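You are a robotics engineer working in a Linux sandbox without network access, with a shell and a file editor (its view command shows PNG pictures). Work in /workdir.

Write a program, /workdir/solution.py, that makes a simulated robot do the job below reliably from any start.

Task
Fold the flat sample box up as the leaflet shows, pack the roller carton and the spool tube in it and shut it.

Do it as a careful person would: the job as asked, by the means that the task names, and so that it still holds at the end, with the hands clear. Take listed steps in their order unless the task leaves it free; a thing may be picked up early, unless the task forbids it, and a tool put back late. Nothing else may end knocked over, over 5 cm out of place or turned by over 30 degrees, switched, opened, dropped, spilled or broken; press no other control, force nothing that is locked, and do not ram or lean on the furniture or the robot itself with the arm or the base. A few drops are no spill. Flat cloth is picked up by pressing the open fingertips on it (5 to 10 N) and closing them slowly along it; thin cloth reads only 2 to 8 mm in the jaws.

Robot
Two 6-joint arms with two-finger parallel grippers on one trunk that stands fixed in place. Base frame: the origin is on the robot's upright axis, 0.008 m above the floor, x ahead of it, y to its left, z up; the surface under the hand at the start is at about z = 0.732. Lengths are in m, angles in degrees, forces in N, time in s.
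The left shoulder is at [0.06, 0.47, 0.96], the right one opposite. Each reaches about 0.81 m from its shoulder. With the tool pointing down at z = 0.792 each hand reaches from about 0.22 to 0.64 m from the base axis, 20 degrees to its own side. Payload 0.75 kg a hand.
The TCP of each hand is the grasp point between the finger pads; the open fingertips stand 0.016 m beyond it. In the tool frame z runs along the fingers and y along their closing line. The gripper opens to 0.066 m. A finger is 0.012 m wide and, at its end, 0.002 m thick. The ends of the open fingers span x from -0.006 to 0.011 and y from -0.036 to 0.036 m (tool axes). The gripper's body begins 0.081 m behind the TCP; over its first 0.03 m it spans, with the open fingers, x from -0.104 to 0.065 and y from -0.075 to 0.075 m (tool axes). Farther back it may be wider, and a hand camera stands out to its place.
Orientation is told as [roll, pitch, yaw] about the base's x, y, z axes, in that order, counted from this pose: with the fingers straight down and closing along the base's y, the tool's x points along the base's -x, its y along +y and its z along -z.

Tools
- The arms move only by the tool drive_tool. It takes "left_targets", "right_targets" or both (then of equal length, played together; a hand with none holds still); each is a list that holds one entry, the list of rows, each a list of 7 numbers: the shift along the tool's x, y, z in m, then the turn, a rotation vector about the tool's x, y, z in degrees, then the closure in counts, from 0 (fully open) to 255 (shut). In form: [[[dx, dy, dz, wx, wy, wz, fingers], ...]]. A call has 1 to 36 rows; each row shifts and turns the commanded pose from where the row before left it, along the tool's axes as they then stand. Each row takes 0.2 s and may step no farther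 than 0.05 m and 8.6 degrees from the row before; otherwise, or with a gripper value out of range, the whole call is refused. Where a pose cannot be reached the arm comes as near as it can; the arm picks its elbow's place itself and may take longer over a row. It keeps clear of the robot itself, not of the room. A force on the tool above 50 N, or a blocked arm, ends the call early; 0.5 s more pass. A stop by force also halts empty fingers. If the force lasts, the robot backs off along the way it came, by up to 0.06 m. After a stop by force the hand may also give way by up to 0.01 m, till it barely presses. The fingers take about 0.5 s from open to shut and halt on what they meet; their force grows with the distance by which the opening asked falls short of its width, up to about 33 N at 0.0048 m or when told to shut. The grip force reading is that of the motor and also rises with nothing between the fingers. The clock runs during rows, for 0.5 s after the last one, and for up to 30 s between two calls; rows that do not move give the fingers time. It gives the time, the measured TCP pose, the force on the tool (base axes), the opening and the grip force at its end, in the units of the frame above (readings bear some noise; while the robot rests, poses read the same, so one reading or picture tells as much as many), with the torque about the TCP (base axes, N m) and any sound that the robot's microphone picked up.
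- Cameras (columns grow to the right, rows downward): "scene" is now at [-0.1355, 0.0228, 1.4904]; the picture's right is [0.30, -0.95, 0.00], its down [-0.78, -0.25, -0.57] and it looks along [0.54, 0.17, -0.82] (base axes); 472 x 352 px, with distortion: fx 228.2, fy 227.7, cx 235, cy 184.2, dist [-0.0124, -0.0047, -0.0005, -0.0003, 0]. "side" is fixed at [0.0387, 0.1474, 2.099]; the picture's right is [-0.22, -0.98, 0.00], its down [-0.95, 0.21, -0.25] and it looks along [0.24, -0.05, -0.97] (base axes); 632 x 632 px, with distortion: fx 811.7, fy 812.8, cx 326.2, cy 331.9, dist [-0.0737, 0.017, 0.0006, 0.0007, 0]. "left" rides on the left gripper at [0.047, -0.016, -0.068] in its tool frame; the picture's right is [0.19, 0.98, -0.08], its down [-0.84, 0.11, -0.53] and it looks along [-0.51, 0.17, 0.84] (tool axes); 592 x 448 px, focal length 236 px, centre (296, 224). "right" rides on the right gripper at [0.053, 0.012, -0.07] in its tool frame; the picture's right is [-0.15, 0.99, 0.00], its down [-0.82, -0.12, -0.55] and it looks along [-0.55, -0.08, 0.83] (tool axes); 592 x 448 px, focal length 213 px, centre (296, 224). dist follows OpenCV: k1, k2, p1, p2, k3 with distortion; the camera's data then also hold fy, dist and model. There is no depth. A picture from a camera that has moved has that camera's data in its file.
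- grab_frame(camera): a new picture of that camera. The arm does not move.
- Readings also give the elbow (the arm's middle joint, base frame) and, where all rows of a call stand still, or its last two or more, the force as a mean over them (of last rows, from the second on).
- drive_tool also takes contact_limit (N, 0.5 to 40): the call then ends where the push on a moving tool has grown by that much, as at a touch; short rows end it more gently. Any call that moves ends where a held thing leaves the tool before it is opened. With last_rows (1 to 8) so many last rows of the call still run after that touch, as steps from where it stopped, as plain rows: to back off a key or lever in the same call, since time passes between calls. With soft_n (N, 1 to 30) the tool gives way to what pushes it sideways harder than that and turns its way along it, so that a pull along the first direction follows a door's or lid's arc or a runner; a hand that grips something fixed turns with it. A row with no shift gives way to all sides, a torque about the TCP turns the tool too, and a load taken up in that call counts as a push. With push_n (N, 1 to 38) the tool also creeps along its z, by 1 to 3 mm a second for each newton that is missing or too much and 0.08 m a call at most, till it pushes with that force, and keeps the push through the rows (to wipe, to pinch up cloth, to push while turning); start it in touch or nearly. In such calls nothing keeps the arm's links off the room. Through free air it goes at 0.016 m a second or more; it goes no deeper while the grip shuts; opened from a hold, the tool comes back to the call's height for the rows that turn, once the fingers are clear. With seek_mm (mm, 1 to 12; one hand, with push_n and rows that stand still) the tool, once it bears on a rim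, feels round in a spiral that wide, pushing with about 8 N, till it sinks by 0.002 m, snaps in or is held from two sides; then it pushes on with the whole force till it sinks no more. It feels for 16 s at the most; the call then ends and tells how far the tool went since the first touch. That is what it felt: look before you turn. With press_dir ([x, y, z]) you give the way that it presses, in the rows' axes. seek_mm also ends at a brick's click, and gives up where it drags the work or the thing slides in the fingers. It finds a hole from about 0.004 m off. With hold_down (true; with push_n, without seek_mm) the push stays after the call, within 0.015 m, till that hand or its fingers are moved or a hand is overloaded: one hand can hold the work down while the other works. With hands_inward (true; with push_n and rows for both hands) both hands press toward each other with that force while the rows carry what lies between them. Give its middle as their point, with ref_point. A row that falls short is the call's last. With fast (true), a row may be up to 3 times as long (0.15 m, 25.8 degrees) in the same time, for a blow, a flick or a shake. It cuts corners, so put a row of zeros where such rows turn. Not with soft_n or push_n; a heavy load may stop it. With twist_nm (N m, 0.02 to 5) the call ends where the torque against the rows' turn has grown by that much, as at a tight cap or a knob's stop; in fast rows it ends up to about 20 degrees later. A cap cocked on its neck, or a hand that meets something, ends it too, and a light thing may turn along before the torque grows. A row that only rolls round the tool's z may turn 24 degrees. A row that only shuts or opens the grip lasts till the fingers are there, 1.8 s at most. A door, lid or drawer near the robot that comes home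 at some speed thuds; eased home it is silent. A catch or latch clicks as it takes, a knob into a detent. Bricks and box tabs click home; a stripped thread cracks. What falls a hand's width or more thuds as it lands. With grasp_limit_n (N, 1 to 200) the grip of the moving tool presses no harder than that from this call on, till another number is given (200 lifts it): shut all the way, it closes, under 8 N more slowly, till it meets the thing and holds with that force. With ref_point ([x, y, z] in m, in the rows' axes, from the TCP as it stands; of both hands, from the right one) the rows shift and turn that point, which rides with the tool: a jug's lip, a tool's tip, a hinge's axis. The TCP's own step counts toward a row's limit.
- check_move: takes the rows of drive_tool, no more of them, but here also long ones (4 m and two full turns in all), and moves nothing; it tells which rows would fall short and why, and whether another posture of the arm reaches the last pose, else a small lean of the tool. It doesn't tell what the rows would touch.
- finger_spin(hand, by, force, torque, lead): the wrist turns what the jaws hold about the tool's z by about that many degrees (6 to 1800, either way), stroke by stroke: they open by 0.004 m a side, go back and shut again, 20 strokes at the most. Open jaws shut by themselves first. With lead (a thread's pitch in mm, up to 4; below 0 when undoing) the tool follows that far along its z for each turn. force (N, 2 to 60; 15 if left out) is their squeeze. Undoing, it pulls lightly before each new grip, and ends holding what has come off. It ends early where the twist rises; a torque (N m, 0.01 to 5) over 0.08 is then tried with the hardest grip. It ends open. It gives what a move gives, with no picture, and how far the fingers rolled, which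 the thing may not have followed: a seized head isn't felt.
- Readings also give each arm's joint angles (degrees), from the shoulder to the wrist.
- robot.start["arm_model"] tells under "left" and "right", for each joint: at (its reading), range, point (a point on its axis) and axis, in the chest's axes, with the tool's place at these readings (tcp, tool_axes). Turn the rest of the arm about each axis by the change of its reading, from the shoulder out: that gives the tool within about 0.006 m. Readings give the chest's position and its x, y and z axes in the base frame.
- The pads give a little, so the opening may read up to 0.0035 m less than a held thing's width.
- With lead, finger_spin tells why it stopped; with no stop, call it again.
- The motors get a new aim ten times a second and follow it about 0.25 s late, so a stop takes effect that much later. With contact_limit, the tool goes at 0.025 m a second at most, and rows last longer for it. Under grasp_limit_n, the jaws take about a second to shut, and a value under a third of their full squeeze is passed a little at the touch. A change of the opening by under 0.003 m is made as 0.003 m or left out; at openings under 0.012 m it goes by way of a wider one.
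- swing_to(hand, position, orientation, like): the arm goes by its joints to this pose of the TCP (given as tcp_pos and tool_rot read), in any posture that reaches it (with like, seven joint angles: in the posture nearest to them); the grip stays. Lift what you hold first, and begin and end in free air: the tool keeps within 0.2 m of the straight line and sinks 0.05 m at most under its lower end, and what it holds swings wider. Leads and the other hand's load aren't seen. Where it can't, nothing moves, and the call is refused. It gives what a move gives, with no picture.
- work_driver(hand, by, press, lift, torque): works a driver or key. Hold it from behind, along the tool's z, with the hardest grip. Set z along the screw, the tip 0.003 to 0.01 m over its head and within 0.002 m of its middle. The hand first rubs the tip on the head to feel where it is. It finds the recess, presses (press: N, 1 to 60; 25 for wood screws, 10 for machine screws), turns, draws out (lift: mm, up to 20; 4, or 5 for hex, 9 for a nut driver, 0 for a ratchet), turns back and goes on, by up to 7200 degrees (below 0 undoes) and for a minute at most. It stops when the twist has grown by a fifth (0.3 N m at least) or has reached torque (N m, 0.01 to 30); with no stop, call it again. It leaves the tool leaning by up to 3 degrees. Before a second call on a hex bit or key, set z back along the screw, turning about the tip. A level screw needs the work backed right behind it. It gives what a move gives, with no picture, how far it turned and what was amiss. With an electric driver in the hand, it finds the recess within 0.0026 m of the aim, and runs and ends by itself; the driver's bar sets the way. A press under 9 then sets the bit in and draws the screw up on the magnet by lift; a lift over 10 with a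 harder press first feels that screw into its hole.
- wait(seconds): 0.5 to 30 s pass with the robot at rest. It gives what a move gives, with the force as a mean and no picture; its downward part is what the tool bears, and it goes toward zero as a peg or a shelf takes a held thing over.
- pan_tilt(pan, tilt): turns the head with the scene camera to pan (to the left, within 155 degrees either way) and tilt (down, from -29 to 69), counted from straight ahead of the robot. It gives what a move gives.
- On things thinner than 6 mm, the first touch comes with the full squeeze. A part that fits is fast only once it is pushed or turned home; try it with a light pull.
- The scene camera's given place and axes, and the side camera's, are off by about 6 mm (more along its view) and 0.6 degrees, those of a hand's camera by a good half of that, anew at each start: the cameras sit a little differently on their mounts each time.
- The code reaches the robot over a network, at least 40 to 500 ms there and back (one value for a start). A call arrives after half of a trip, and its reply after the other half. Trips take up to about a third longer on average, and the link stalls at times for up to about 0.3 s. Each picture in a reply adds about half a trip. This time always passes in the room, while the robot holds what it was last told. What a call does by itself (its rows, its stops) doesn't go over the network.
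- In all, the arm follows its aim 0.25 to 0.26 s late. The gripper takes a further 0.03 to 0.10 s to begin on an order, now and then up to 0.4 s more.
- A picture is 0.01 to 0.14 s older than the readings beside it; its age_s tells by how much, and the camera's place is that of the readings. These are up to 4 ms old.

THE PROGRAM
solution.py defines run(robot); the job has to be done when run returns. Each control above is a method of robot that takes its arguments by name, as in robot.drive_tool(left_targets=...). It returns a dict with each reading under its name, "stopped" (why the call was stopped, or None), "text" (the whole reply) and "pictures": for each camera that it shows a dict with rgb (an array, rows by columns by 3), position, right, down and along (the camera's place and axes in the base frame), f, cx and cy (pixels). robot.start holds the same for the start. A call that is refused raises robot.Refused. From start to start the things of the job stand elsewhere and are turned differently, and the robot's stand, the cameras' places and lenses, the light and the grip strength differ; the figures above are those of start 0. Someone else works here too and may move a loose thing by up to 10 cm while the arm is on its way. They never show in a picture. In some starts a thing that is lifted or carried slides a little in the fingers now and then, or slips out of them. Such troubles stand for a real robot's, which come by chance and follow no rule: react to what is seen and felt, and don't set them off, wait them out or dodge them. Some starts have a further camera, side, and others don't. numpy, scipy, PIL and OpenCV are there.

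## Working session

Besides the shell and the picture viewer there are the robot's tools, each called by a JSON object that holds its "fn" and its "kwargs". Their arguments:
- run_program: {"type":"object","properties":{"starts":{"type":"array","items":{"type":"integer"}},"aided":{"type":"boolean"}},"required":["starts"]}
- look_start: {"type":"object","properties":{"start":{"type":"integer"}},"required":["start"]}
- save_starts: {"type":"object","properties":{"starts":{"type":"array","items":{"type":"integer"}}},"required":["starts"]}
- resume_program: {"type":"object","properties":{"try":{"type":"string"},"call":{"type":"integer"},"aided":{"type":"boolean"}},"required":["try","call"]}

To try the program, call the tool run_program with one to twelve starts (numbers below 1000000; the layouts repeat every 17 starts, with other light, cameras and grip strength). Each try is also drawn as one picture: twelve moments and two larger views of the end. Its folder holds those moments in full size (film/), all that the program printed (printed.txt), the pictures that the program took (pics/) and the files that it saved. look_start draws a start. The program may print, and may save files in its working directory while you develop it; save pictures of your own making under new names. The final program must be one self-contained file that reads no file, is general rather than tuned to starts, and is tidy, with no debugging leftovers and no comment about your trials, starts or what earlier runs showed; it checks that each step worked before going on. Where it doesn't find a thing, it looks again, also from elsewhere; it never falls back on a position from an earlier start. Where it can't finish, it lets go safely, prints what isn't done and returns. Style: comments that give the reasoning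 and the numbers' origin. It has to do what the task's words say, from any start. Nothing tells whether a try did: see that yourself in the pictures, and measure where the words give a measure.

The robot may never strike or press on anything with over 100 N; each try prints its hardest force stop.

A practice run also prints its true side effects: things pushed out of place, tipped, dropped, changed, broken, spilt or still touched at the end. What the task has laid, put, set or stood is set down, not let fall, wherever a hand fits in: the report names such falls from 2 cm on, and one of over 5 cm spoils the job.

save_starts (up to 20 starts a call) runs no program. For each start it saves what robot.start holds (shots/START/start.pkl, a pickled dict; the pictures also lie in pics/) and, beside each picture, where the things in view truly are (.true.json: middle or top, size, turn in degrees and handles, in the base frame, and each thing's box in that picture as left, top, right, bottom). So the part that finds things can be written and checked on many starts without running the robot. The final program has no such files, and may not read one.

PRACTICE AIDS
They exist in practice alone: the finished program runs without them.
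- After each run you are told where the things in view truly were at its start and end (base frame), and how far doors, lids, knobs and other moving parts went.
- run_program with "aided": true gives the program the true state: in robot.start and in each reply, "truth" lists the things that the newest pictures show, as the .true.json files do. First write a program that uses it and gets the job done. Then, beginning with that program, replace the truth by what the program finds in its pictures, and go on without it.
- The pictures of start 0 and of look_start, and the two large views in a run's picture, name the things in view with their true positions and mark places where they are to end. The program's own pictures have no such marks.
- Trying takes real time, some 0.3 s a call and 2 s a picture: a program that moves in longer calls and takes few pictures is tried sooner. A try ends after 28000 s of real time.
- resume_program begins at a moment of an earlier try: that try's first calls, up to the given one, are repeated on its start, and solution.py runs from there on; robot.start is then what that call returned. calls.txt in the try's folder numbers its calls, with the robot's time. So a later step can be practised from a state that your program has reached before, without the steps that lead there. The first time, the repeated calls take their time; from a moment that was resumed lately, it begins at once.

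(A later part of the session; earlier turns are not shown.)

{"fn": "run_program", "kwargs": {"starts": [95,96,97,98,99,100,101,102,103,104,106,109], "aided": true}}

```text
start 95: the program ran to its end; ended at 1350 s after 526 calls; force stops 0; side effects: none; picture: runs/082_start95/film.png
truly, at the start (base frame, m): flat sample box middle [0.424, -0.06, 0.74], turned 171.0 degrees; roller carton middle [0.443, 0.253, 0.748], turned 38.0 degrees; flat sample box inside top [0.424, -0.062, 0.741], turned 171.0 degrees; spool tube middle [0.319, 0.177, 0.749], turned 81.0 degrees; flat sample box right side middle [0.314, -0.043, 0.74], turned to 0.0 degrees (shut 90.0, open 0.0); flat sample box inner wall middle [0.447, 0.091, 0.74], turned to 0.0 degrees (shut 90.0, open 0.0); flat sample box right back ear middle [0.3, -0.14, 0.74], turned to 0.0 degrees (shut 90.0, open 0.0); flat sample box right front ear middle [0.33, 0.056, 0.74], turned to -0.0 degrees (shut 90.0, open 0.0); flat sample box wall top middle [0.443, 0.064, 0.74], turned to -0.0 degrees (shut 90.0, open 0.0); flat sample box front wall middle [0.439, 0.037, 0.74], turned to -0.0 degrees (shut 90.0, open 0.0); flat sample box back wall middle [0.409, -0.157, 0.74], turned to -0.0 degrees (shut 90.0, open 0.0); flat sample box right lid wing middle [0.295, -0.237, 0.74], turned to 0.0 degrees (shut 90.0, open 0.0); flat sample box left front ear middle [0.548, 0.022, 0.74], turned to -0.0 degrees (shut 90.0, open 0.0); flat sample box lid middle [0.395, -0.249, 0.74], turned to 0.0 degrees (shut 90.0, open 0.0); flat sample box left side middle [0.533, -0.077, 0.74], turned to 0.0 degrees (shut 90.0, open 0.0); flat sample box left back ear middle [0.518, -0.173, 0.74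], turned to 0.0 degrees (shut 90.0, open 0.0)
truly, at the end (base frame, m): flat sample box middle [0.361, 0.002, 0.74], turned 162.0 degrees; roller carton middle [0.348, -0.024, 0.751], turned -18.0 degrees; spool tube middle [0.368, 0.027, 0.752], turned 162.0 degrees; flat sample box right back ear middle [0.282, -0.047, 0.764], turned to 89.5 degrees (shut 90.0, open 0.0); flat sample box back wall middle [0.338, -0.069, 0.764], turned to 89.4 degrees (shut 90.0, open 0.0); flat sample box left back ear middle [0.395, -0.084, 0.764], turned to 89.5 degrees (shut 90.0, open 0.0); flat sample box lid middle [0.359, -0.003, 0.788], turned to 90.9 degrees (shut 90.0, open 0.0); flat sample box right lid wing middle [0.281, 0.025, 0.769], turned to 87.7 degrees (shut 90.0, open 0.0); flat sample box right side middle [0.278, 0.029, 0.764], turned to 89.3 degrees (shut 90.0, open 0.0); flat sample box left lid wing middle [0.438, -0.026, 0.769], turned to 87.8 degrees (shut 90.0, open 0.0); flat sample box right front ear middle [0.328, 0.087, 0.764], turned to 89.6 degrees (shut 90.0, open 0.0); flat sample box left side middle [0.443, -0.025, 0.764], turned to 89.8 degrees (shut 90.0, open 0.0); flat sample box wall top middle [0.382, 0.069, 0.788], turned to 91.0 degrees (shut 90.0, open 0.0)
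truly, parts that move: flat sample box right side turns from 90 (shut) to 0 (open) degrees: 0 at the start, 0 to 121.3 on the way, 89.3 at the end; flat sample box inner wall turns from 90 (shut) to 0 (open) degrees: 0 at the start, 0 to 108.7 on the way, 88.2 at the end; flat sample box right back ear turns from 90 (shut) to 0 (open) degrees: 0 at the start, 0 to 145 on the way, 89.5 at the end; flat sample box right front ear turns from 90 (shut) to 0 (open) degrees: -0 at the start, -0 to 145.2 on the way, 89.6 at the end; flat sample box wall top turns from 90 (shut) to 0 (open) degrees: -0 at the start, -0.1 to 97.6 on the way, 91 at the end; flat sample box front wall turns from 90 (shut) to 0 (open) degrees: -0 at the start, -1.6 to 91.3 on the way, 89.4 at the end; flat sample box back wall turns from 90 (shut) to 0 (open) degrees: -0 at the start, -1.3 to 90.5 on the way, 89.4 at the end; flat sample box right lid wing turns from 90 (shut) to 0 (open) degrees: 0 at the start, 0 to 123.8 on the way, 87.7 at the end
DONE

start 96: the program ran to its end; ended at 1454 s after 560 calls; force stops 1, the hardest at 50 N; side effects: none; picture: runs/082_start96/film.png
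truly, at the start (base frame, m): flat sample box middle [0.424, -0.186, 0.741], turned 178.0 degrees; roller carton middle [0.559, 0.043, 0.75], turned -113.0 degrees; flat sample box inside top [0.424, -0.188, 0.743], turned 178.0 degrees; spool tube middle [0.341, 0.075, 0.751], turned -58.0 degrees; flat sample box right side middle [0.314, -0.182, 0.741], turned to 0.0 degrees (shut 90.0, open 0.0); flat sample box right back ear middle [0.31, -0.28, 0.741], turned to 0.0 degrees (shut 90.0, open 0.0); flat sample box inner wall middle [0.43, -0.034, 0.741], turned to 0.0 degrees (shut 90.0, open 0.0); flat sample box back wall middle [0.421, -0.285, 0.741], turned to -0.0 degrees (shut 90.0, open 0.0); flat sample box right front ear middle [0.318, -0.082, 0.741], turned to -0.0 degrees (shut 90.0, open 0.0); flat sample box wall top middle [0.429, -0.061, 0.741], turned to -0.0 degrees (shut 90.0, open 0.0); flat sample box front wall middle [0.428, -0.088, 0.741], turned to -0.0 degrees (shut 90.0, open 0.0); flat sample box right lid wing middle [0.317, -0.377, 0.741], turned to 0.0 degrees (shut 90.0, open 0.0); flat sample box lid middle [0.417, -0.377, 0.741], turned to 0.0 degrees (shut 90.0, open 0.0); flat sample box left side middle [0.535, -0.191, 0.741], turned to 0.0 degrees (shut 90.0, open 0.0); flat sample box left back ear middle [0.531, -0.288, 0.741], turned to 0.0 degrees (shut 90.0, open 0.0); flat sample box left lid wing middle [0.517, -0.384, 0.741], turned to 0.0 degrees (shut 90.0, open 0.0)
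truly, at the end (base frame, m): flat sample box middle [0.356, 0.012, 0.741], turned 163.0 degrees; roller carton middle [0.346, -0.021, 0.753], turned -16.0 degrees; flat sample box inside top [0.356, 0.011, 0.743], turned 163.0 degrees; spool tube middle [0.358, 0.035, 0.754], turned 163.0 degrees; flat sample box back wall middle [0.334, -0.059, 0.766], turned to 89.3 degrees (shut 90.0, open 0.0); flat sample box left back ear middle [0.393, -0.073, 0.766], turned to 89.5 degrees (shut 90.0, open 0.0); flat sample box lid middle [0.355, 0.007, 0.789], turned to 90.9 degrees (shut 90.0, open 0.0); flat sample box right lid wing middle [0.277, 0.034, 0.771], turned to 87.7 degrees (shut 90.0, open 0.0); flat sample box right side middle [0.274, 0.038, 0.766], turned to 89.2 degrees (shut 90.0, open 0.0); flat sample box left lid wing middle [0.435, -0.015, 0.771], turned to 87.7 degrees (shut 90.0, open 0.0); flat sample box right front ear middle [0.322, 0.097, 0.766], turned to 89.6 degrees (shut 90.0, open 0.0); flat sample box left side middle [0.439, -0.013, 0.766], turned to 89.2 degrees (shut 90.0, open 0.0); flat sample box wall top middle [0.377, 0.08, 0.789], turned to 90.4 degrees (shut 90.0, open 0.0)
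truly, parts that move: flat sample box right side turns from 90 (shut) to 0 (open) degrees: 0 at the start, 0 to 124.9 on the way, 89.2 at the end; flat sample box right back ear turns from 90 (shut) to 0 (open) degrees: 0 at the start, 0 to 144.6 on the way, 90 at the end; flat sample box inner wall turns from 90 (shut) to 0 (open) degrees: 0 at the start, 0 to 112.2 on the way, 88.8 at the end; flat sample box back wall turns from 90 (shut) to 0 (open) degrees: -0 at the start, -1.6 to 90.6 on the way, 89.3 at the end; flat sample box right front ear turns from 90 (shut) to 0 (open) degrees: -0 at the start, -0.5 to 144.4 on the way, 89.6 at the end; flat sample box wall top turns from 90 (shut) to 0 (open) degrees: -0 at the start, -0.1 to 97.2 on the way, 90.4 at the end; flat sample box front wall turns from 90 (shut) to 0 (open) degrees: -0 at the start, -0.5 to 91.5 on the way, 89.4 at the end; flat sample box right lid wing turns from 90 (shut) to 0 (open) degrees: 0 at the start, 0 to 123.2 on the way, 87.7 at the end
DONE

start 97: the program ran to its end; ended at 1202 s after 472 calls; force stops 0; side effects: none; picture: runs/082_start97/film.png
truly, at the start (base frame, m): flat sample box middle [0.304, -0.056, 0.746], turned -166.0 degrees; roller carton middle [0.398, 0.208, 0.754], turned -25.0 degrees; flat sample box inside top [0.304, -0.058, 0.747], turned -166.0 degrees; spool tube middle [0.542, 0.172, 0.755], turned 75.0 degrees; flat sample box left front ear middle [0.388, 0.067, 0.746], turned to -0.0 degrees (shut 90.0, open 0.0); flat sample box inner wall middle [0.268, 0.092, 0.746], turned to 0.0 degrees (shut 90.0, open 0.0); flat sample box wall top middle [0.274, 0.066, 0.746], turned to -0.0 degrees (shut 90.0, open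 0.0); flat sample box front wall middle [0.281, 0.039, 0.746], turned to -0.0 degrees (shut 90.0, open 0.0); flat sample box right side middle [0.197, -0.082, 0.746], turned to 0.0 degrees (shut 90.0, open 0.0); flat sample box back wall middle [0.327, -0.151, 0.746], turned to -0.0 degrees (shut 90.0, open 0.0); flat sample box right front ear middle [0.173, 0.015, 0.746], turned to -0.0 degrees (shut 90.0, open 0.0); flat sample box right back ear middle [0.22, -0.177, 0.746], turned to 0.0 degrees (shut 90.0, open 0.0); flat sample box left side middle [0.412, -0.03, 0.746], turned to 0.0 degrees (shut 90.0, open 0.0); flat sample box left back ear middle [0.435, -0.125, 0.746], turned to 0.0 degrees (shut 90.0, open 0.0); flat sample box lid middle [0.35, -0.242, 0.746], turned to 0.0 degrees (shut 90.0, open 0.0); flat sample box right lid wing middle [0.253, -0.269, 0.746], turned to 0.0 degrees (shut 90.0, open 0.0)
truly, at the end (base frame, m): flat sample box middle [0.357, 0.014, 0.746], turned 162.0 degrees; roller carton middle [0.344, -0.016, 0.757], turned -18.0 degrees; flat sample box inside top [0.356, 0.012, 0.747], turned 162.0 degrees; spool tube middle [0.363, 0.037, 0.758], turned -17.0 degrees; flat sample box right back ear middle [0.278, -0.036, 0.77], turned to 89.5 degrees (shut 90.0, open 0.0); flat sample box back wall middle [0.334, -0.057, 0.77], turned to 89.1 degrees (shut 90.0, open 0.0); flat sample box left back ear middle [0.392, -0.071, 0.77], turned to 89.5 degrees (shut 90.0, open 0.0); flat sample box lid middle [0.355, 0.009, 0.792], turned to 91.9 degrees (shut 90.0, open 0.0); flat sample box right lid wing middle [0.277, 0.036, 0.774], turned to 87.7 degrees (shut 90.0, open 0.0); flat sample box right side middle [0.274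, 0.04, 0.77], turned to 89.4 degrees (shut 90.0, open 0.0); flat sample box right front ear middle [0.323, 0.099, 0.77], turned to 89.6 degrees (shut 90.0, open 0.0); flat sample box left lid wing middle [0.435, -0.014, 0.774], turned to 87.9 degrees (shut 90.0, open 0.0); flat sample box wall top middle [0.378, 0.082, 0.794], turned to 89.5 degrees (shut 90.0, open 0.0); flat sample box left side middle [0.439, -0.012, 0.77], turned to 90.1 degrees (shut 90.0, open 0.0); flat sample box front wall middle [0.379, 0.085, 0.77], turned to 89.4 degrees (shut 90.0, open 0.0)
truly, parts that move: flat sample box left front ear turns from 90 (shut) to 0 (open) degrees: -0 at the start, -0.5 to 144.3 on the way, 89.6 at the end; flat sample box inner wall turns from 90 (shut) to 0 (open) degrees: 0 at the start, 0 to 113.1 on the way, 89.7 at the end; flat sample box wall top turns from 90 (shut) to 0 (open) degrees: -0 at the start, -0.1 to 97.9 on the way, 89.5 at the end; flat sample box front wall turns from 90 (shut) to 0 (open) degrees: -0 at the start, -2.5 to 91.4 on the way, 89.4 at the end; flat sample box right side turns from 90 (shut) to 0 (open) degrees: 0 at the start, 0 to 122.4 on the way, 89.4 at the end; flat sample box back wall turns from 90 (shut) to 0 (open) degrees: -0 at the start, -1.5 to 90.5 on the way, 89.1 at the end; flat sample box right front ear turns from 90 (shut) to 0 (open) degrees: -0 at the start, -0 to 144.3 on the way, 89.6 at the end; flat sample box right back ear turns from 90 (shut) to 0 (open) degrees: 0 at the start, 0 to 144.7 on the way, 89.5 at the end
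DONE

start 98: the program ran to its end; ended at 1161 s after 458 calls; force stops 0; side effects: none; picture: runs/082_start98/film.png
truly, at the start (base frame, m): flat sample box middle [0.42, -0.037, 0.735], turned 148.0 degrees; roller carton middle [0.435, 0.181, 0.744], turned 43.0 degrees; flat sample box inside top [0.419, -0.038, 0.737], turned 148.0 degrees; spool tube middle [0.6, 0.228, 0.745], turned 26.0 degrees; flat sample box back wall middle [0.367, -0.12, 0.735], turned to -0.0 degrees (shut 90.0, open 0.0); flat sample box right back ear middle [0.274, -0.061, 0.735], turned to 0.0 degrees (shut 90.0, open 0.0); flat sample box right side middle [0.326, 0.022, 0.735], turned to 0.0 degrees (shut 90.0, open 0.0); flat sample box lid middle [0.318, -0.199, 0.735], turned to 0.0 degrees (shut 90.0, open 0.0); flat sample box right lid wing middle [0.231, -0.148, 0.735], turned to 0.0 degrees (shut 90.0, open 0.0); flat sample box left back ear middle [0.461, -0.178, 0.735], turned to 0.0 degrees (shut 90.0, open 0.0); flat sample box front wall middle [0.472, 0.047, 0.735], turned to -0.0 degrees (shut 90.0, open 0.0); flat sample box left side middle [0.513, -0.095, 0.735], turned to 0.0 degrees (shut 90.0, open 0.0); flat sample box right front ear middle [0.379, 0.107, 0.735], turned to -0.0 degrees (shut 90.0, open 0.0); flat sample box left lid wing middle [0.401, -0.254, 0.735], turned to 0.0 degrees (shut 90.0, open 0.0); flat sample box wall top middle [0.486, 0.07, 0.735], turned to -0.0 degrees (shut 90.0, open 0.0); flat sample box lid flap middle [0.271, -0.274, 0.735], turned to 0.0 degrees (shut 90.0, open 0.0)
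truly, at the end (base frame, m): flat sample box middle [0.36, 0.011, 0.735], turned 164.0 degrees; roller carton middle [0.347, -0.017, 0.747], turned -16.0 degrees; flat sample box inside top [0.359, 0.01, 0.737], turned 164.0 degrees; spool tube middle [0.365, 0.036, 0.748], turned -16.0 degrees; flat sample box right back ear middle [0.283, -0.041, 0.759], turned to 89.4 degrees (shut 90.0, open 0.0); flat sample box back wall middle [0.339, -0.061, 0.759], turned to 87.7 degrees (shut 90.0, open 0.0); flat sample box left back ear middle [0.398, -0.073, 0.759], turned to 89.4 degrees (shut 90.0, open 0.0); flat sample box lid middle [0.358, 0.005, 0.783], turned to 92.4 degrees (shut 90.0, open 0.0); flat sample box right lid wing middle [0.279, 0.03, 0.765], turned to 87.8 degrees (shut 90.0, open 0.0); flat sample box right side middle [0.276, 0.035, 0.759], turned to 89.7 degrees (shut 90.0, open 0.0); flat sample box right front ear middle [0.324, 0.095, 0.759], turned to 89.6 degrees (shut 90.0, open 0.0); flat sample box left lid wing middle [0.438, -0.015, 0.765], turned to 87.8 degrees (shut 90.0, open 0.0); flat sample box wall top middle [0.379, 0.08, 0.783], turned to 91.1 degrees (shut 90.0, open 0.0); flat sample box left side middle [0.443, -0.012, 0.759], turned to 89.7 degrees (shut 90.0, open 0.0)
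truly, parts that move: flat sample box back wall turns from 90 (shut) to 0 (open) degrees: -0 at the start, -2.6 to 90.5 on the way, 87.7 at the end; flat sample box right back ear turns from 90 (shut) to 0 (open) degrees: 0 at the start, 0 to 145.2 on the way, 89.4 at the end; flat sample box right side turns from 90 (shut) to 0 (open) degrees: 0 at the start, 0 to 129.4 on the way, 89.7 at the end; flat sample box lid turns from 90 (shut) to 0 (open) degrees: 0 at the start, -0.8 to 92.4 on the way, 92.4 at the end; flat sample box right lid wing turns from 90 (shut) to 0 (open) degrees: 0 at the start, -0.3 to 124.3 on the way, 87.8 at the end; flat sample box left back ear turns from 90 (shut) to 0 (open) degrees: 0 at the start, -0.3 to 144.8 on the way, 89.4 at the end; flat sample box front wall turns from 90 (shut) to 0 (open) degrees: -0 at the start, -1.3 to 91.4 on the way, 89.4 at the end; flat sample box left side turns from 90 (shut) to 0 (open) degrees: 0 at the start, 0 to 123.2 on the way, 89.7 at the end
DONE

start 99: the program ran to its end; ended at 1319 s after 524 calls; force stops 0; side effects: none; picture: runs/082_start99/film.png
truly, at the start (base frame, m): flat sample box middle [0.321, 0.046, 0.736], turned -170.0 degrees; roller carton middle [0.463, 0.329, 0.744], turned 140.0 degrees; flat sample box inside top [0.322, 0.044, 0.737], turned -170.0 degrees; spool tube middle [0.254, 0.283, 0.745], turned -157.0 degrees; flat sample box back wall middle [0.339, -0.051, 0.736], turned to -0.0 degrees (shut 90.0, open 0.0); flat sample box right side middle [0.212, 0.026, 0.736], turned to 0.0 degrees (shut 90.0, open 0.0); flat sample box inner wall middle [0.294, 0.196, 0.736], turned to 0.0 degrees (shut 90.0, open 0.0);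 flat sample box right back ear middle [0.23, -0.07, 0.736], turned to 0.0 degrees (shut 90.0, open 0.0); flat sample box left front ear middle [0.412, 0.164, 0.736], turned to -0.0 degrees (shut 90.0, open 0.0); flat sample box wall top middle [0.299, 0.169, 0.736], turned to -0.0 degrees (shut 90.0, open 0.0); flat sample box front wall middle [0.303, 0.142, 0.736], turned to -0.0 degrees (shut 90.0, open 0.0); flat sample box right front ear middle [0.194, 0.124, 0.736], turned to -0.0 degrees (shut 90.0, open 0.0); flat sample box left side middle [0.43, 0.066, 0.736], turned to 0.0 degrees (shut 90.0, open 0.0); flat sample box lid middle [0.356, -0.142, 0.736], turned to 0.0 degrees (shut 90.0, open 0.0); flat sample box left back ear middle [0.448, -0.03, 0.736], turned to 0.0 degrees (shut 90.0, open 0.0); flat sample box right lid wing middle [0.258, -0.163, 0.736], turned to 0.0 degrees (shut 90.0, open 0.0)
truly, at the end (base frame, m): flat sample box middle [0.36, 0.004, 0.736], turned 162.0 degrees; roller carton middle [0.348, -0.024, 0.747], turned -18.0 degrees; flat sample box inside top [0.359, 0.002, 0.737], turned 162.0 degrees; spool tube middle [0.37, 0.03, 0.748], turned 163.0 degrees; flat sample box right back ear middle [0.281, -0.045, 0.76], turned to 89.4 degrees (shut 90.0, open 0.0); flat sample box back wall middle [0.336, -0.067, 0.76], turned to 87.8 degrees (shut 90.0, open 0.0); flat sample box left back ear middle [0.394, -0.082, 0.76], turned to 89.4 degrees (shut 90.0, open 0.0); flat sample box lid middle [0.357, -0.002, 0.783], turned to 92.5 degrees (shut 90.0, open 0.0); flat sample box right lid wing middle [0.28, 0.026, 0.765], turned to 87.7 degrees (shut 90.0, open 0.0); flat sample box right side middle [0.277, 0.031,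 0.76], turned to 89.5 degrees (shut 90.0, open 0.0); flat sample box left lid wing middle [0.437, -0.025, 0.765], turned to 87.8 degrees (shut 90.0, open 0.0); flat sample box right front ear middle [0.327, 0.089, 0.76], turned to 89.6 degrees (shut 90.0, open 0.0); flat sample box left side middle [0.442, -0.023, 0.76], turned to 89.9 degrees (shut 90.0, open 0.0); flat sample box wall top middle [0.382, 0.072, 0.784], turned to 89.5 degrees (shut 90.0, open 0.0)
truly, parts that move: flat sample box back wall turns from 90 (shut) to 0 (open) degrees: -0 at the start, -1.6 to 90.6 on the way, 87.8 at the end; flat sample box right side turns from 90 (shut) to 0 (open) degrees: 0 at the start, 0 to 122.1 on the way, 89.5 at the end; flat sample box inner wall turns from 90 (shut) to 0 (open) degrees: 0 at the start, 0 to 111.3 on the way, 89.6 at the end; flat sample box right back ear turns from 90 (shut) to 0 (open) degrees: 0 at the start, 0 to 145.1 on the way, 89.4 at the end; flat sample box left front ear turns from 90 (shut) to 0 (open) degrees: -0 at the start, -0.1 to 143.5 on the way, 89.6 at the end; flat sample box wall top turns from 90 (shut) to 0 (open) degrees: -0 at the start, -0.1 to 97.7 on the way, 89.5 at the end; flat sample box front wall turns from 90 (shut) to 0 (open) degrees: -0 at the start, -1.2 to 91.2 on the way, 89.4 at the end; flat sample box right front ear turns from 90 (shut) to 0 (open) degrees: -0 at the start, -0 to 144.5 on the way, 89.6 at the end
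DONE

start 100: the program ran to its end; ended at 1263 s after 523 calls; force stops 0; side effects: none; picture: runs/082_start100/film.png
truly, at the start (base frame, m): flat sample box middle [0.48, 0.018, 0.751], turned -177.0 degrees; roller carton middle [0.578, 0.303, 0.759], turned -54.0 degrees; flat sample box inside top [0.48, 0.016, 0.752], turned -177.0 degrees; spool tube middle [0.332, 0.272, 0.76], turned -32.0 degrees; flat sample box right side middle [0.369, 0.012, 0.751], turned to 0.0 degrees (shut 90.0, open 0.0); flat sample box right back ear middle [0.375, -0.086, 0.751], turned to 0.0 degrees (shut 90.0, open 0.0); flat sample box right front ear middle [0.364, 0.112, 0.751], turned to -0.0 degrees (shut 90.0, open 0.0); flat sample box back wall middle [0.485, -0.081, 0.751], turned to -0.0 degrees (shut 90.0, open 0.0); flat sample box front wall middle [0.475, 0.116, 0.751], turned to -0.0 degrees (shut 90.0, open 0.0); flat sample box wall top middle [0.473, 0.143, 0.751], turned to -0.0 degrees (shut 90.0, open 0.0); flat sample box right lid wing middle [0.39, -0.182, 0.751], turned to 0.0 degrees (shut 90.0, open 0.0); flat sample box inner wall middle [0.472, 0.17, 0.751], turned to 0.0 degrees (shut 90.0, open 0.0); flat sample box lid middle [0.49, -0.173, 0.751], turned to 0.0 degrees (shut 90.0, open 0.0); flat sample box left side middle [0.59, 0.023, 0.751], turned to 0.0 degrees (shut 90.0, open 0.0); flat sample box left back ear middle [0.595, -0.074, 0.751], turned to 0.0 degrees (shut 90.0, open 0.0); flat sample box left front ear middle [0.585, 0.123, 0.751], turned to -0.0 degrees (shut 90.0, open 0.0)
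truly, at the end (base frame, m): flat sample box middle [0.364, 0.009, 0.751], turned 164.0 degrees; roller carton middle [0.352, -0.024, 0.762], turned -16.0 degrees; spool tube middle [0.371, 0.031, 0.763], turned -16.0 degrees; flat sample box right back ear middle [0.287, -0.042, 0.775], turned to 89.6 degrees (shut 90.0, open 0.0); flat sample box back wall middle [0.343, -0.062, 0.775], turned to 90.0 degrees (shut 90.0, open 0.0); flat sample box left back ear middle [0.401, -0.076, 0.775], turned to 89.6 degrees (shut 90.0, open 0.0); flat sample box lid middle [0.363, 0.004, 0.796], turned to 92.8 degrees (shut 90.0, open 0.0); flat sample box right lid wing middle [0.284, 0.029, 0.777], turned to 87.8 degrees (shut 90.0, open 0.0); flat sample box right side middle [0.281, 0.033, 0.775], turned to 89.7 degrees (shut 90.0, open 0.0); flat sample box right front ear middle [0.329, 0.093, 0.775], turned to 89.6 degrees (shut 90.0, open 0.0); flat sample box left lid wing middle [0.443, -0.017, 0.777], turned to 87.8 degrees (shut 90.0, open 0.0); flat sample box left side middle [0.447, -0.015, 0.775], turned to 90.0 degrees (shut 90.0, open 0.0); flat sample box wall top middle [0.384, 0.077, 0.799], turned to 89.2 degrees (shut 90.0, open 0.0); flat sample box front wall middle [0.385, 0.08, 0.775], turned to 89.4 degrees (shut 90.0, open 0.0)
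truly, parts that move: flat sample box right side turns from 90 (shut) to 0 (open) degrees: 0 at the start, 0 to 124.3 on the way, 89.7 at the end; flat sample box right back ear turns from 90 (shut) to 0 (open) degrees: 0 at the start, 0 to 144.9 on the way, 89.6 at the end; flat sample box right front ear turns from 90 (shut) to 0 (open) degrees: -0 at the start, -0 to 144.2 on the way, 89.6 at the end; flat sample box back wall turns from 90 (shut) to 0 (open) degrees: -0 at the start, -1.3 to 90.5 on the way, 90 at the end; flat sample box front wall turns from 90 (shut) to 0 (open) degrees: -0 at the start, -0.4 to 91.3 on the way, 89.4 at the end; flat sample box wall top turns from 90 (shut) to 0 (open) degrees: -0 at the start, -0.1 to 97.8 on the way, 89.2 at the end; flat sample box right lid wing turns from 90 (shut) to 0 (open) degrees: 0 at the start, -0.3 to 123.1 on the way, 87.8 at the end; flat sample box inner wall turns from 90 (shut) to 0 (open) degrees: 0 at the start, 0 to 110.8 on the way, 90 at the end
DONE

start 101: the program ran to its end; ended at 1349 s after 486 calls; force stops 0; side effects: none; picture: runs/082_start101/film.png
truly, at the start (base frame, m): flat sample box middle [0.368, -0.004, 0.751], turned -162.0 degrees; roller carton middle [0.425, 0.213, 0.76], turned 137.0 degrees; flat sample box inside top [0.368, -0.005, 0.753], turned -162.0 degrees; spool tube middle [0.297, 0.218, 0.761], turned -178.0 degrees; flat sample box left front ear middle [0.442, 0.125, 0.751], turned to -0.0 degrees (shut 90.0, open 0.0); flat sample box inner wall middle [0.321, 0.142, 0.751], turned to 0.0 degrees (shut 90.0, open 0.0); flat sample box wall top middle [0.329, 0.116, 0.751], turned to -0.0 degrees (shut 90.0,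 open 0.0); flat sample box right side middle [0.262, -0.038, 0.751], turned to 0.0 degrees (shut 90.0, open 0.0); flat sample box right back ear middle [0.292, -0.131, 0.751], turned to 0.0 degrees (shut 90.0, open 0.0); flat sample box front wall middle [0.337, 0.09, 0.751], turned to -0.0 degrees (shut 90.0, open 0.0); flat sample box right front ear middle [0.232, 0.058, 0.751], turned to -0.0 degrees (shut 90.0, open 0.0); flat sample box back wall middle [0.398, -0.097, 0.751], turned to -0.0 degrees (shut 90.0, open 0.0); flat sample box left side middle [0.473, 0.03, 0.751], turned to 0.0 degrees (shut 90.0, open 0.0); flat sample box right lid wing middle [0.332, -0.219, 0.751], turned to 0.0 degrees (shut 90.0, open 0.0); flat sample box lid middle [0.426, -0.186, 0.751], turned to 0.0 degrees (shut 90.0, open 0.0); flat sample box left back ear middle [0.503, -0.063, 0.751], turned to 0.0 degrees (shut 90.0, open 0.0)
truly, at the end (base frame, m): flat sample box middle [0.363, 0.024, 0.751], turned 164.0 degrees; roller carton middle [0.35, -0.007, 0.763], turned -16.0 degrees; flat sample box inside top [0.362, 0.022, 0.753], turned 164.0 degrees; spool tube middle [0.371, 0.044, 0.764], turned 164.0 degrees; flat sample box right back ear middle [0.286, -0.028, 0.776], turned to 89.5 degrees (shut 90.0, open 0.0); flat sample box back wall middle [0.342, -0.048, 0.776], turned to 89.5 degrees (shut 90.0, open 0.0); flat sample box left back ear middle [0.4, -0.061, 0.776], turned to 89.6 degrees (shut 90.0, open 0.0); flat sample box lid middle [0.361, 0.018, 0.796], turned to 93.1 degrees (shut 90.0, open 0.0); flat sample box right lid wing middle [0.282, 0.044, 0.778], turned to 87.8 degrees (shut 90.0, open 0.0); flat sample box right side middle [0.279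, 0.048, 0.776], turned to 89.5 degrees (shut 90.0, open 0.0); flat sample box right front ear middle [0.327, 0.108, 0.776], turned to 89.6 degrees (shut 90.0, open 0.0); flat sample box wall top middle [0.383, 0.092, 0.8], turned to 89.3 degrees (shut 90.0, open 0.0); flat sample box left lid wing middle [0.441, -0.003, 0.778], turned to 87.8 degrees (shut 90.0, open 0.0); flat sample box front wall middle [0.383, 0.095, 0.776], turned to 89.4 degrees (shut 90.0, open 0.0); flat sample box left side middle [0.446, -0.001, 0.776], turned to 89.8 degrees (shut 90.0, open 0.0); flat sample box inner wall middle [0.382, 0.088, 0.776], turned to 89.8 degrees (shut 90.0, open 0.0)
truly, parts that move: flat sample box left front ear turns from 90 (shut) to 0 (open) degrees: -0 at the start, -0 to 144.6 on the way, 89.6 at the end; flat sample box inner wall turns from 90 (shut) to 0 (open) degrees: 0 at the start, 0 to 113.7 on the way, 89.8 at the end; flat sample box wall top turns from 90 (shut) to 0 (open) degrees: -0 at the start, -0.1 to 97.3 on the way, 89.3 at the end; flat sample box right side turns from 90 (shut) to 0 (open) degrees: 0 at the start, 0 to 124.5 on the way, 89.5 at the end; flat sample box right back ear turns from 90 (shut) to 0 (open) degrees: 0 at the start, 0 to 144.7 on the way, 89.5 at the end; flat sample box front wall turns from 90 (shut) to 0 (open) degrees: -0 at the start, -1.3 to 91.4 on the way, 89.4 at the end; flat sample box right front ear turns from 90 (shut) to 0 (open) degrees: -0 at the start, -0 to 145 on the way, 89.6 at the end; flat sample box back wall turns from 90 (shut) to 0 (open) degrees: -0 at the start, -1.2 to 90.5 on the way, 89.5 at the end
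DONE

start 102: the program ran to its end; ended at 1232 s after 472 calls; force stops 0; side effects: none; picture: runs/082_start102/film.png
truly, at the start (base frame, m): flat sample box middle [0.333, 0.059, 0.734], turned 159.0 degrees; roller carton middle [0.438, 0.299, 0.742], turned -99.0 degrees; flat sample box inside top [0.332, 0.057, 0.735], turned 159.0 degrees; spool tube middle [0.359, 0.321, 0.743], turned -82.0 degrees; flat sample box back wall middle [0.298, -0.033, 0.734], turned to -0.0 degrees (shut 90.0, open 0.0); flat sample box right back ear middle [0.195, 0.006, 0.734], turned to 0.0 degrees (shut 90.0, open 0.0); flat sample box lid middle [0.265, -0.12, 0.734], turned to 0.0 degrees (shut 90.0, open 0.0); flat sample box left back ear middle [0.402, -0.072, 0.734], turned to 0.0 degrees (shut 90.0, open 0.0); flat sample box right side middle [0.229, 0.098, 0.734], turned to 0.0 degrees (shut 90.0, open 0.0); flat sample box right lid wing middle [0.17, -0.088, 0.734], turned to 0.0 degrees (shut 90.0, open 0.0); flat sample box left side middle [0.436, 0.019, 0.734], turned to 0.0 degrees (shut 90.0, open 0.0); flat sample box left lid wing middle [0.358, -0.159, 0.734], turned to 0.0 degrees (shut 90.0, open 0.0); flat sample box front wall middle [0.367, 0.151, 0.734], turned to -0.0 degrees (shut 90.0, open 0.0); flat sample box lid flap middle [0.234, -0.203, 0.734], turned to 0.0 degrees (shut 90.0, open 0.0); flat sample box right front ear middle [0.265, 0.191, 0.734], turned to -0.0 degrees (shut 90.0, open 0.0); flat sample box wall top middle [0.377, 0.176, 0.734], turned to -0.0 degrees (shut 90.0, open 0.0)
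truly, at the end (base frame, m): flat sample box middle [0.354, 0.021, 0.734], turned 164.0 degrees; roller carton middle [0.341, -0.01, 0.745], turned -16.0 degrees; flat sample box inside top [0.354, 0.019, 0.735], turned 164.0 degrees; spool tube middle [0.357, 0.045, 0.746], turned 164.0 degrees; flat sample box right back ear middle [0.277, -0.031, 0.758], turned to 89.6 degrees (shut 90.0, open 0.0); flat sample box back wall middle [0.334, -0.05, 0.758], turned to 89.8 degrees (shut 90.0, open 0.0); flat sample box left back ear middle [0.392, -0.063, 0.758], turned to 89.6 degrees (shut 90.0, open 0.0); flat sample box lid middle [0.353, 0.016, 0.779], turned to 92.6 degrees (shut 90.0, open 0.0); flat sample box right lid wing middle [0.274, 0.041, 0.761], turned to 87.8 degrees (shut 90.0, open 0.0); flat sample box right side middle [0.271, 0.045, 0.758], turned to 89.4 degrees (shut 90.0, open 0.0); flat sample box right front ear middle [0.318, 0.105, 0.758], turned to 89.6 degrees (shut 90.0, open 0.0); flat sample box wall top middle [0.374, 0.089, 0.782], turned to 89.6 degrees (shut 90.0, open 0.0); flat sample box left lid wing middle [0.433, -0.004, 0.761], turned to 87.8 degrees (shut 90.0, open 0.0); flat sample box front wall middle [0.374, 0.093, 0.758], turned to 89.4 degrees (shut 90.0, open 0.0); flat sample box left side middle [0.437, -0.003, 0.758], turned to 90.0 degrees (shut 90.0, open 0.0)
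truly, parts that move: flat sample box back wall turns from 90 (shut) to 0 (open) degrees: -0 at the start, -1.3 to 90.5 on the way, 89.8 at the end; flat sample box right back ear turns from 90 (shut) to 0 (open) degrees: 0 at the start, 0 to 144.7 on the way, 89.6 at the end; flat sample box lid turns from 90 (shut) to 0 (open) degrees: 0 at the start, -0.5 to 92.6 on the way, 92.6 at the end; flat sample box left back ear turns from 90 (shut) to 0 (open) degrees: 0 at the start, 0 to 144.4 on the way, 89.6 at the end; flat sample box right side turns from 90 (shut) to 0 (open) degrees: 0 at the start, 0 to 126.3 on the way, 89.4 at the end; flat sample box right lid wing turns from 90 (shut) to 0 (open) degrees: 0 at the start, -0.2 to 123.7 on the way, 87.8 at the end; flat sample box left side turns from 90 (shut) to 0 (open) degrees: 0 at the start, 0 to 128.6 on the way, 90 at the end; flat sample box left lid wing turns from 90 (shut) to 0 (open) degrees: 0 at the start, -0.1 to 124.5 on the way, 87.8 at the end
DONE

start 103: the program ran to its end; ended at 1271 s after 496 calls; force stops 0; side effects: none; picture: runs/082_start103/film.png
truly, at the start (base frame, m): flat sample box middle [0.312, -0.115, 0.746], turned 158.0 degrees; roller carton middle [0.377, 0.145, 0.754], turned 40.0 degrees; flat sample box inside top [0.312, -0.117, 0.747], turned 158.0 degrees; spool tube middle [0.547, 0.207, 0.755], turned 34.0 degrees; flat sample box inner wall middle [0.368, 0.026, 0.746], turned to 0.0 degrees (shut 90.0, open 0.0); flat sample box right side middle [0.209, -0.075, 0.746], turned to 0.0 degrees (shut 90.0, open 0.0); flat sample box front wall middle [0.348, -0.024, 0.746], turned to -0.0 degrees (shut 90.0, open 0.0);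 flat sample box wall top middle [0.358, 0.001, 0.746], turned to -0.0 degrees (shut 90.0, open 0.0); flat sample box right front ear middle [0.246, 0.018, 0.746], turned to -0.0 degrees (shut 90.0, open 0.0); flat sample box back wall middle [0.276, -0.207, 0.746], turned to -0.0 degrees (shut 90.0, open 0.0); flat sample box right back ear middle [0.173, -0.166, 0.746], turned to 0.0 degrees (shut 90.0, open 0.0); flat sample box left side middle [0.415, -0.156, 0.746], turned to 0.0 degrees (shut 90.0, open 0.0); flat sample box left front ear middle [0.452, -0.063, 0.746], turned to -0.0 degrees (shut 90.0, open 0.0); flat sample box left back ear middle [0.379, -0.247, 0.746], turned to 0.0 degrees (shut 90.0, open 0.0); flat sample box lid middle [0.242, -0.293, 0.746], turned to 0.0 degrees (shut 90.0, open 0.0); flat sample box right lid wing middle [0.147, -0.259, 0.746], turned to 0.0 degrees (shut 90.0, open 0.0)
truly, at the end (base frame, m): flat sample box middle [0.36, 0.011, 0.746], turned 163.0 degrees; roller carton middle [0.348, -0.017, 0.757], turned 163.0 degrees; flat sample box inside top [0.36, 0.009, 0.747], turned 163.0 degrees; spool tube middle [0.37, 0.033, 0.758], turned 162.0 degrees; flat sample box back wall middle [0.338, -0.06, 0.77], turned to 90.0 degrees (shut 90.0, open 0.0); flat sample box left back ear middle [0.396, -0.075, 0.77], turned to 89.6 degrees (shut 90.0, open 0.0); flat sample box lid middle [0.359, 0.006, 0.794], turned to 90.2 degrees (shut 90.0, open 0.0); flat sample box right side middle [0.278, 0.037, 0.77], turned to 89.8 degrees (shut 90.0, open 0.0); flat sample box right front ear middle [0.327, 0.096, 0.77], turned to 89.6 degrees (shut 90.0, open 0.0); flat sample box left lid wing middle [0.439, -0.016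, 0.776], turned to 87.7 degrees (shut 90.0, open 0.0); flat sample box left side middle [0.443, -0.015, 0.77], turned to 89.5 degrees (shut 90.0, open 0.0); flat sample box wall top middle [0.382, 0.079, 0.794], turned to 90.8 degrees (shut 90.0, open 0.0); flat sample box front wall middle [0.383, 0.082, 0.77], turned to 89.4 degrees (shut 90.0, open 0.0)
truly, parts that move: flat sample box inner wall turns from 90 (shut) to 0 (open) degrees: 0 at the start, 0 to 111.2 on the way, 88.4 at the end; flat sample box right side turns from 90 (shut) to 0 (open) degrees: 0 at the start, 0 to 129 on the way, 89.8 at the end; flat sample box front wall turns from 90 (shut) to 0 (open) degrees: -0 at the start, -0 to 91.4 on the way, 89.4 at the end; flat sample box wall top turns from 90 (shut) to 0 (open) degrees: -0 at the start, -0.1 to 97.7 on the way, 90.8 at the end; flat sample box right front ear turns from 90 (shut) to 0 (open) degrees: -0 at the start, -0 to 144.7 on the way, 89.6 at the end; flat sample box back wall turns from 90 (shut) to 0 (open) degrees: -0 at the start, -1.8 to 90.6 on the way, 90 at the end; flat sample box right back ear turns from 90 (shut) to 0 (open) degrees: 0 at the start, 0 to 144.6 on the way, 90 at the end; flat sample box left side turns from 90 (shut) to 0 (open) degrees: 0 at the start, 0 to 130.5 on the way, 89.5 at the end
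DONE

start 104: the program ran to its end; ended at 1457 s after 547 calls; force stops 0; side effects: none; picture: runs/082_start104/film.png
truly, at the start (base frame, m): flat sample box middle [0.258, -0.182, 0.736], turned 142.0 degrees; roller carton middle [0.405, 0.094, 0.744], turned -62.0 degrees; flat sample box inside top [0.257, -0.184, 0.737], turned 142.0 degrees; spool tube middle [0.468, -0.046, 0.745], turned -165.0 degrees; leaflet middle [0.506, -0.478, 0.867], turned -134.0 degrees; flat sample box left side middle [0.345, -0.251, 0.736], turned to 0.0 degrees (shut 90.0, open 0.0); flat sample box right front ear middle [0.233, -0.035, 0.736], turned to -0.0 degrees (shut 90.0, open 0.0); flat sample box inner wall middle [0.352, -0.062, 0.736], turned to 0.0 degrees (shut 90.0, open 0.0); flat sample box left back ear middle [0.284, -0.327, 0.736], turned to 0.0 degrees (shut 90.0, open 0.0); flat sample box wall top middle [0.336, -0.084, 0.736], turned to -0.0 degrees (shut 90.0, open 0.0); flat sample box left front ear middle [0.407, -0.172, 0.736], turned to -0.0 degrees (shut 90.0, open 0.0); flat sample box front wall middle [0.319, -0.105, 0.736], turned to -0.0 degrees (shut 90.0, open 0.0); flat sample box right side middle [0.171, -0.114, 0.736], turned to 0.0 degrees (shut 90.0, open 0.0); flat sample box left lid wing middle [0.217, -0.397, 0.736], turned to 0.0 degrees (shut 90.0, open 0.0); flat sample box back wall middle [0.197, -0.26, 0.736], turned to -0.0 degrees (shut 90.0, open 0.0); flat sample box lid middle [0.14, -0.333, 0.736], turned to 0.0 degrees (shut 90.0, open 0.0)
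truly, at the end (base frame, m): flat sample box middle [0.363, 0.008, 0.736], turned 163.0 degrees; roller carton middle [0.349, -0.023, 0.747], turned -17.0 degrees; flat sample box inside top [0.362, 0.006, 0.737], turned 163.0 degrees; spool tube middle [0.369, 0.029, 0.748], turned -17.0 degrees; flat sample box back wall middle [0.341, -0.063, 0.76], turned to 90.4 degrees (shut 90.0, open 0.0); flat sample box left back ear middle [0.399, -0.078, 0.76], turned to 89.9 degrees (shut 90.0, open 0.0); leaflet middle [0.506, -0.478, 0.867], turned -134.0 degrees; flat sample box lid middle [0.361, 0.003, 0.784], turned to 89.7 degrees (shut 90.0, open 0.0); flat sample box right lid wing middle [0.283, 0.03, 0.765], turned to 87.8 degrees (shut 90.0, open 0.0); flat sample box right side middle [0.28, 0.033, 0.76], turned to 89.6 degrees (shut 90.0, open 0.0); flat sample box left lid wing middle [0.441, -0.018, 0.765], turned to 87.7 degrees (shut 90.0, open 0.0); flat sample box right front ear middle [0.328, 0.092, 0.76], turned to 89.6 degrees (shut 90.0, open 0.0); flat sample box left side middle [0.446, -0.018, 0.76], turned to 89.3 degrees (shut 90.0, open 0.0)
truly, parts that move: flat sample box left side turns from 90 (shut) to 0 (open) degrees: 0 at the start, 0 to 130.6 on the way, 89.3 at the end; flat sample box right front ear turns from 90 (shut) to 0 (open) degrees: -0 at the start, -0 to 144.6 on the way, 89.6 at the end; flat sample box inner wall turns from 90 (shut) to 0 (open) degrees: 0 at the start, 0 to 112 on the way, 88.2 at the end; flat sample box left back ear turns from 90 (shut) to 0 (open) degrees: 0 at the start, -2 to 143.8 on the way, 89.9 at the end; flat sample box wall top turns from 90 (shut) to 0 (open) degrees: -0 at the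 start, -0.1 to 97.9 on the way, 91 at the end; flat sample box left front ear turns from 90 (shut) to 0 (open) degrees: -0 at the start, -0.9 to 144.1 on the way, 89.6 at the end; flat sample box front wall turns from 90 (shut) to 0 (open) degrees: -0 at the start, -1.7 to 90.8 on the way, 89.4 at the end; flat sample box right side turns from 90 (shut) to 0 (open) degrees: 0 at the start, 0 to 126.1 on the way, 89.6 at the end
DONE

start 106: the program ran to its end; ended at 1428 s after 492 calls; force stops 0; side effects: none; picture: runs/082_start106/film.png
truly, at the start (base frame, m): flat sample box middle [0.46, -0.128, 0.734], turned 157.0 degrees; roller carton middle [0.532, 0.201, 0.743], turned -63.0 degrees; flat sample box inside top [0.459, -0.129, 0.736], turned 157.0 degrees; spool tube middle [0.36, 0.198, 0.744], turned -43.0 degrees; flat sample box right back ear middle [0.32, -0.174, 0.734], turned to 0.0 degrees (shut 90.0, open 0.0); flat sample box back wall middle [0.421, -0.218, 0.734], turned to -0.0 degrees (shut 90.0, open 0.0); flat sample box right side middle [0.359, -0.084, 0.734], turned to 0.0 degrees (shut 90.0, open 0.0); flat sample box right lid wing middle [0.291, -0.266, 0.734], turned to 0.0 degrees (shut 90.0, open 0.0); flat sample box lid middle [0.384, -0.303, 0.734], turned to 0.0 degrees (shut 90.0, open 0.0); flat sample box left back ear middle [0.523, -0.262, 0.734], turned to 0.0 degrees (shut 90.0, open 0.0); flat sample box left lid wing middle [0.475, -0.346, 0.734], turned to 0.0 degrees (shut 90.0, open 0.0); flat sample box left side middle [0.562, -0.172, 0.734], turned to 0.0 degrees (shut 90.0, open 0.0); flat sample box right front ear middle [0.399, 0.008, 0.734], turned to -0.0 degrees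 (shut 90.0, open 0.0); flat sample box front wall middle [0.499, -0.038, 0.734], turned to -0.0 degrees (shut 90.0, open 0.0); flat sample box lid flap middle [0.349, -0.384, 0.734], turned to 0.0 degrees (shut 90.0, open 0.0); flat sample box wall top middle [0.51, -0.013, 0.734], turned to -0.0 degrees (shut 90.0, open 0.0)
truly, at the end (base frame, m): flat sample box middle [0.358, 0.008, 0.734], turned 162.0 degrees; roller carton middle [0.347, -0.022, 0.746], turned -17.0 degrees; flat sample box inside top [0.358, 0.006, 0.736], turned 162.0 degrees; spool tube middle [0.364, 0.031, 0.747], turned -17.0 degrees; flat sample box right back ear middle [0.28, -0.042, 0.759], turned to 89.4 degrees (shut 90.0, open 0.0); flat sample box back wall middle [0.335, -0.064, 0.759], turned to 87.4 degrees (shut 90.0, open 0.0); flat sample box left back ear middle [0.393, -0.078, 0.758], turned to 89.4 degrees (shut 90.0, open 0.0); flat sample box lid middle [0.356, 0.001, 0.782], turned to 93.0 degrees (shut 90.0, open 0.0); flat sample box right lid wing middle [0.278, 0.029, 0.764], turned to 87.7 degrees (shut 90.0, open 0.0); flat sample box right side middle [0.275, 0.034, 0.759], turned to 89.3 degrees (shut 90.0, open 0.0); flat sample box left lid wing middle [0.436, -0.021, 0.764], turned to 87.8 degrees (shut 90.0, open 0.0); flat sample box right front ear middle [0.325, 0.093, 0.759], turned to 89.6 degrees (shut 90.0, open 0.0); flat sample box left side middle [0.441, -0.018, 0.759], turned to 89.7 degrees (shut 90.0, open 0.0); flat sample box wall top middle [0.38, 0.076, 0.782], turned to 90.9 degrees (shut 90.0, open 0.0)
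truly, parts that move: flat sample box right back ear turns from 90 (shut) to 0 (open) degrees: 0 at the start, 0 to 144.1 on the way, 89.4 at the end; flat sample box back wall turns from 90 (shut) to 0 (open) degrees: -0 at the start, -1.4 to 90.6 on the way, 87.4 at the end; flat sample box right side turns from 90 (shut) to 0 (open) degrees: 0 at the start, 0 to 128.8 on the way, 89.3 at the end; flat sample box right lid wing turns from 90 (shut) to 0 (open) degrees: 0 at the start, 0 to 123.5 on the way, 87.7 at the end; flat sample box lid turns from 90 (shut) to 0 (open) degrees: 0 at the start, -0.5 to 93 on the way, 93 at the end; flat sample box left back ear turns from 90 (shut) to 0 (open) degrees: 0 at the start, 0 to 145.1 on the way, 89.4 at the end; flat sample box left lid wing turns from 90 (shut) to 0 (open) degrees: 0 at the start, -1.1 to 124.2 on the way, 87.8 at the end; flat sample box left side turns from 90 (shut) to 0 (open) degrees: 0 at the start, 0 to 129.3 on the way, 89.7 at the end
DONE

start 109: the program ran to its end; ended at 1342 s after 500 calls; force stops 0; side effects: none; picture: runs/082_start109/film.png
truly, at the start (base frame, m): flat sample box middle [0.478, -0.097, 0.737], turned 176.0 degrees; roller carton middle [0.63, 0.241, 0.746], turned -93.0 degrees; flat sample box inside top [0.478, -0.099, 0.739], turned 176.0 degrees; spool tube middle [0.461, 0.215, 0.747], turned -34.0 degrees; flat sample box right back ear middle [0.362, -0.187, 0.737], turned to 0.0 degrees (shut 90.0, open 0.0); flat sample box right side middle [0.368, -0.09, 0.737], turned to 0.0 degrees (shut 90.0, open 0.0); flat sample box back wall middle [0.472, -0.195, 0.737], turned to -0.0 degrees (shut 90.0, open 0.0); flat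 sample box right lid wing middle [0.365, -0.284, 0.737], turned to 0.0 degrees (shut 90.0, open 0.0); flat sample box lid middle [0.465, -0.288, 0.737], turned to 0.0 degrees (shut 90.0, open 0.0); flat sample box right front ear middle [0.375, 0.01, 0.737], turned to -0.0 degrees (shut 90.0, open 0.0); flat sample box front wall middle [0.485, 0.001, 0.737], turned to -0.0 degrees (shut 90.0, open 0.0); flat sample box left back ear middle [0.582, -0.202, 0.737], turned to 0.0 degrees (shut 90.0, open 0.0); flat sample box left side middle [0.589, -0.105, 0.737], turned to 0.0 degrees (shut 90.0, open 0.0); flat sample box lid flap middle [0.459, -0.376, 0.737], turned to 0.0 degrees (shut 90.0, open 0.0); flat sample box wall top middle [0.487, 0.028, 0.737], turned to -0.0 degrees (shut 90.0, open 0.0); flat sample box left lid wing middle [0.565, -0.298, 0.737], turned to 0.0 degrees (shut 90.0, open 0.0)
truly, at the end (base frame, m): flat sample box middle [0.353, 0.014, 0.737], turned 163.0 degrees; roller carton middle [0.348, -0.016, 0.749], turned 163.0 degrees; flat sample box inside top [0.353, 0.012, 0.739], turned 163.0 degrees; spool tube middle [0.358, 0.036, 0.75], turned -17.0 degrees; flat sample box right back ear middle [0.275, -0.036, 0.761], turned to 89.4 degrees (shut 90.0, open 0.0); flat sample box back wall middle [0.331, -0.058, 0.761], turned to 87.3 degrees (shut 90.0, open 0.0); flat sample box left back ear middle [0.389, -0.072, 0.761], turned to 89.4 degrees (shut 90.0, open 0.0); flat sample box lid middle [0.351, 0.007, 0.785], turned to 92.8 degrees (shut 90.0, open 0.0); flat sample box right lid wing middle [0.273, 0.034, 0.767], turned to 87.7 degrees (shut 90.0, open 0.0); flat sample box right side middle [0.27, 0.04, 0.761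], turned to 89.5 degrees (shut 90.0, open 0.0); flat sample box right front ear middle [0.319, 0.099, 0.761], turned to 89.6 degrees (shut 90.0, open 0.0); flat sample box left lid wing middle [0.431, -0.015, 0.767], turned to 87.7 degrees (shut 90.0, open 0.0); flat sample box left side middle [0.436, -0.012, 0.761], turned to 89.5 degrees (shut 90.0, open 0.0); flat sample box wall top middle [0.374, 0.082, 0.785], turned to 89.7 degrees (shut 90.0, open 0.0)
truly, parts that move: flat sample box right back ear turns from 90 (shut) to 0 (open) degrees: 0 at the start, 0 to 145.2 on the way, 89.4 at the end; flat sample box right side turns from 90 (shut) to 0 (open) degrees: 0 at the start, 0 to 128.7 on the way, 89.5 at the end; flat sample box back wall turns from 90 (shut) to 0 (open) degrees: -0 at the start, -2.1 to 90.5 on the way, 87.3 at the end; flat sample box right lid wing turns from 90 (shut) to 0 (open) degrees: 0 at the start, -0.2 to 123.5 on the way, 87.7 at the end; flat sample box lid turns from 90 (shut) to 0 (open) degrees: 0 at the start, -1.6 to 92.8 on the way, 92.8 at the end; flat sample box right front ear turns from 90 (shut) to 0 (open) degrees: -0 at the start, -0 to 144.4 on the way, 89.6 at the end; flat sample box front wall turns from 90 (shut) to 0 (open) degrees: -0 at the start, -0.8 to 91.3 on the way, 89.4 at the end; flat sample box left back ear turns from 90 (shut) to 0 (open) degrees: 0 at the start, 0 to 144.8 on the way, 89.4 at the end
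DONE
```

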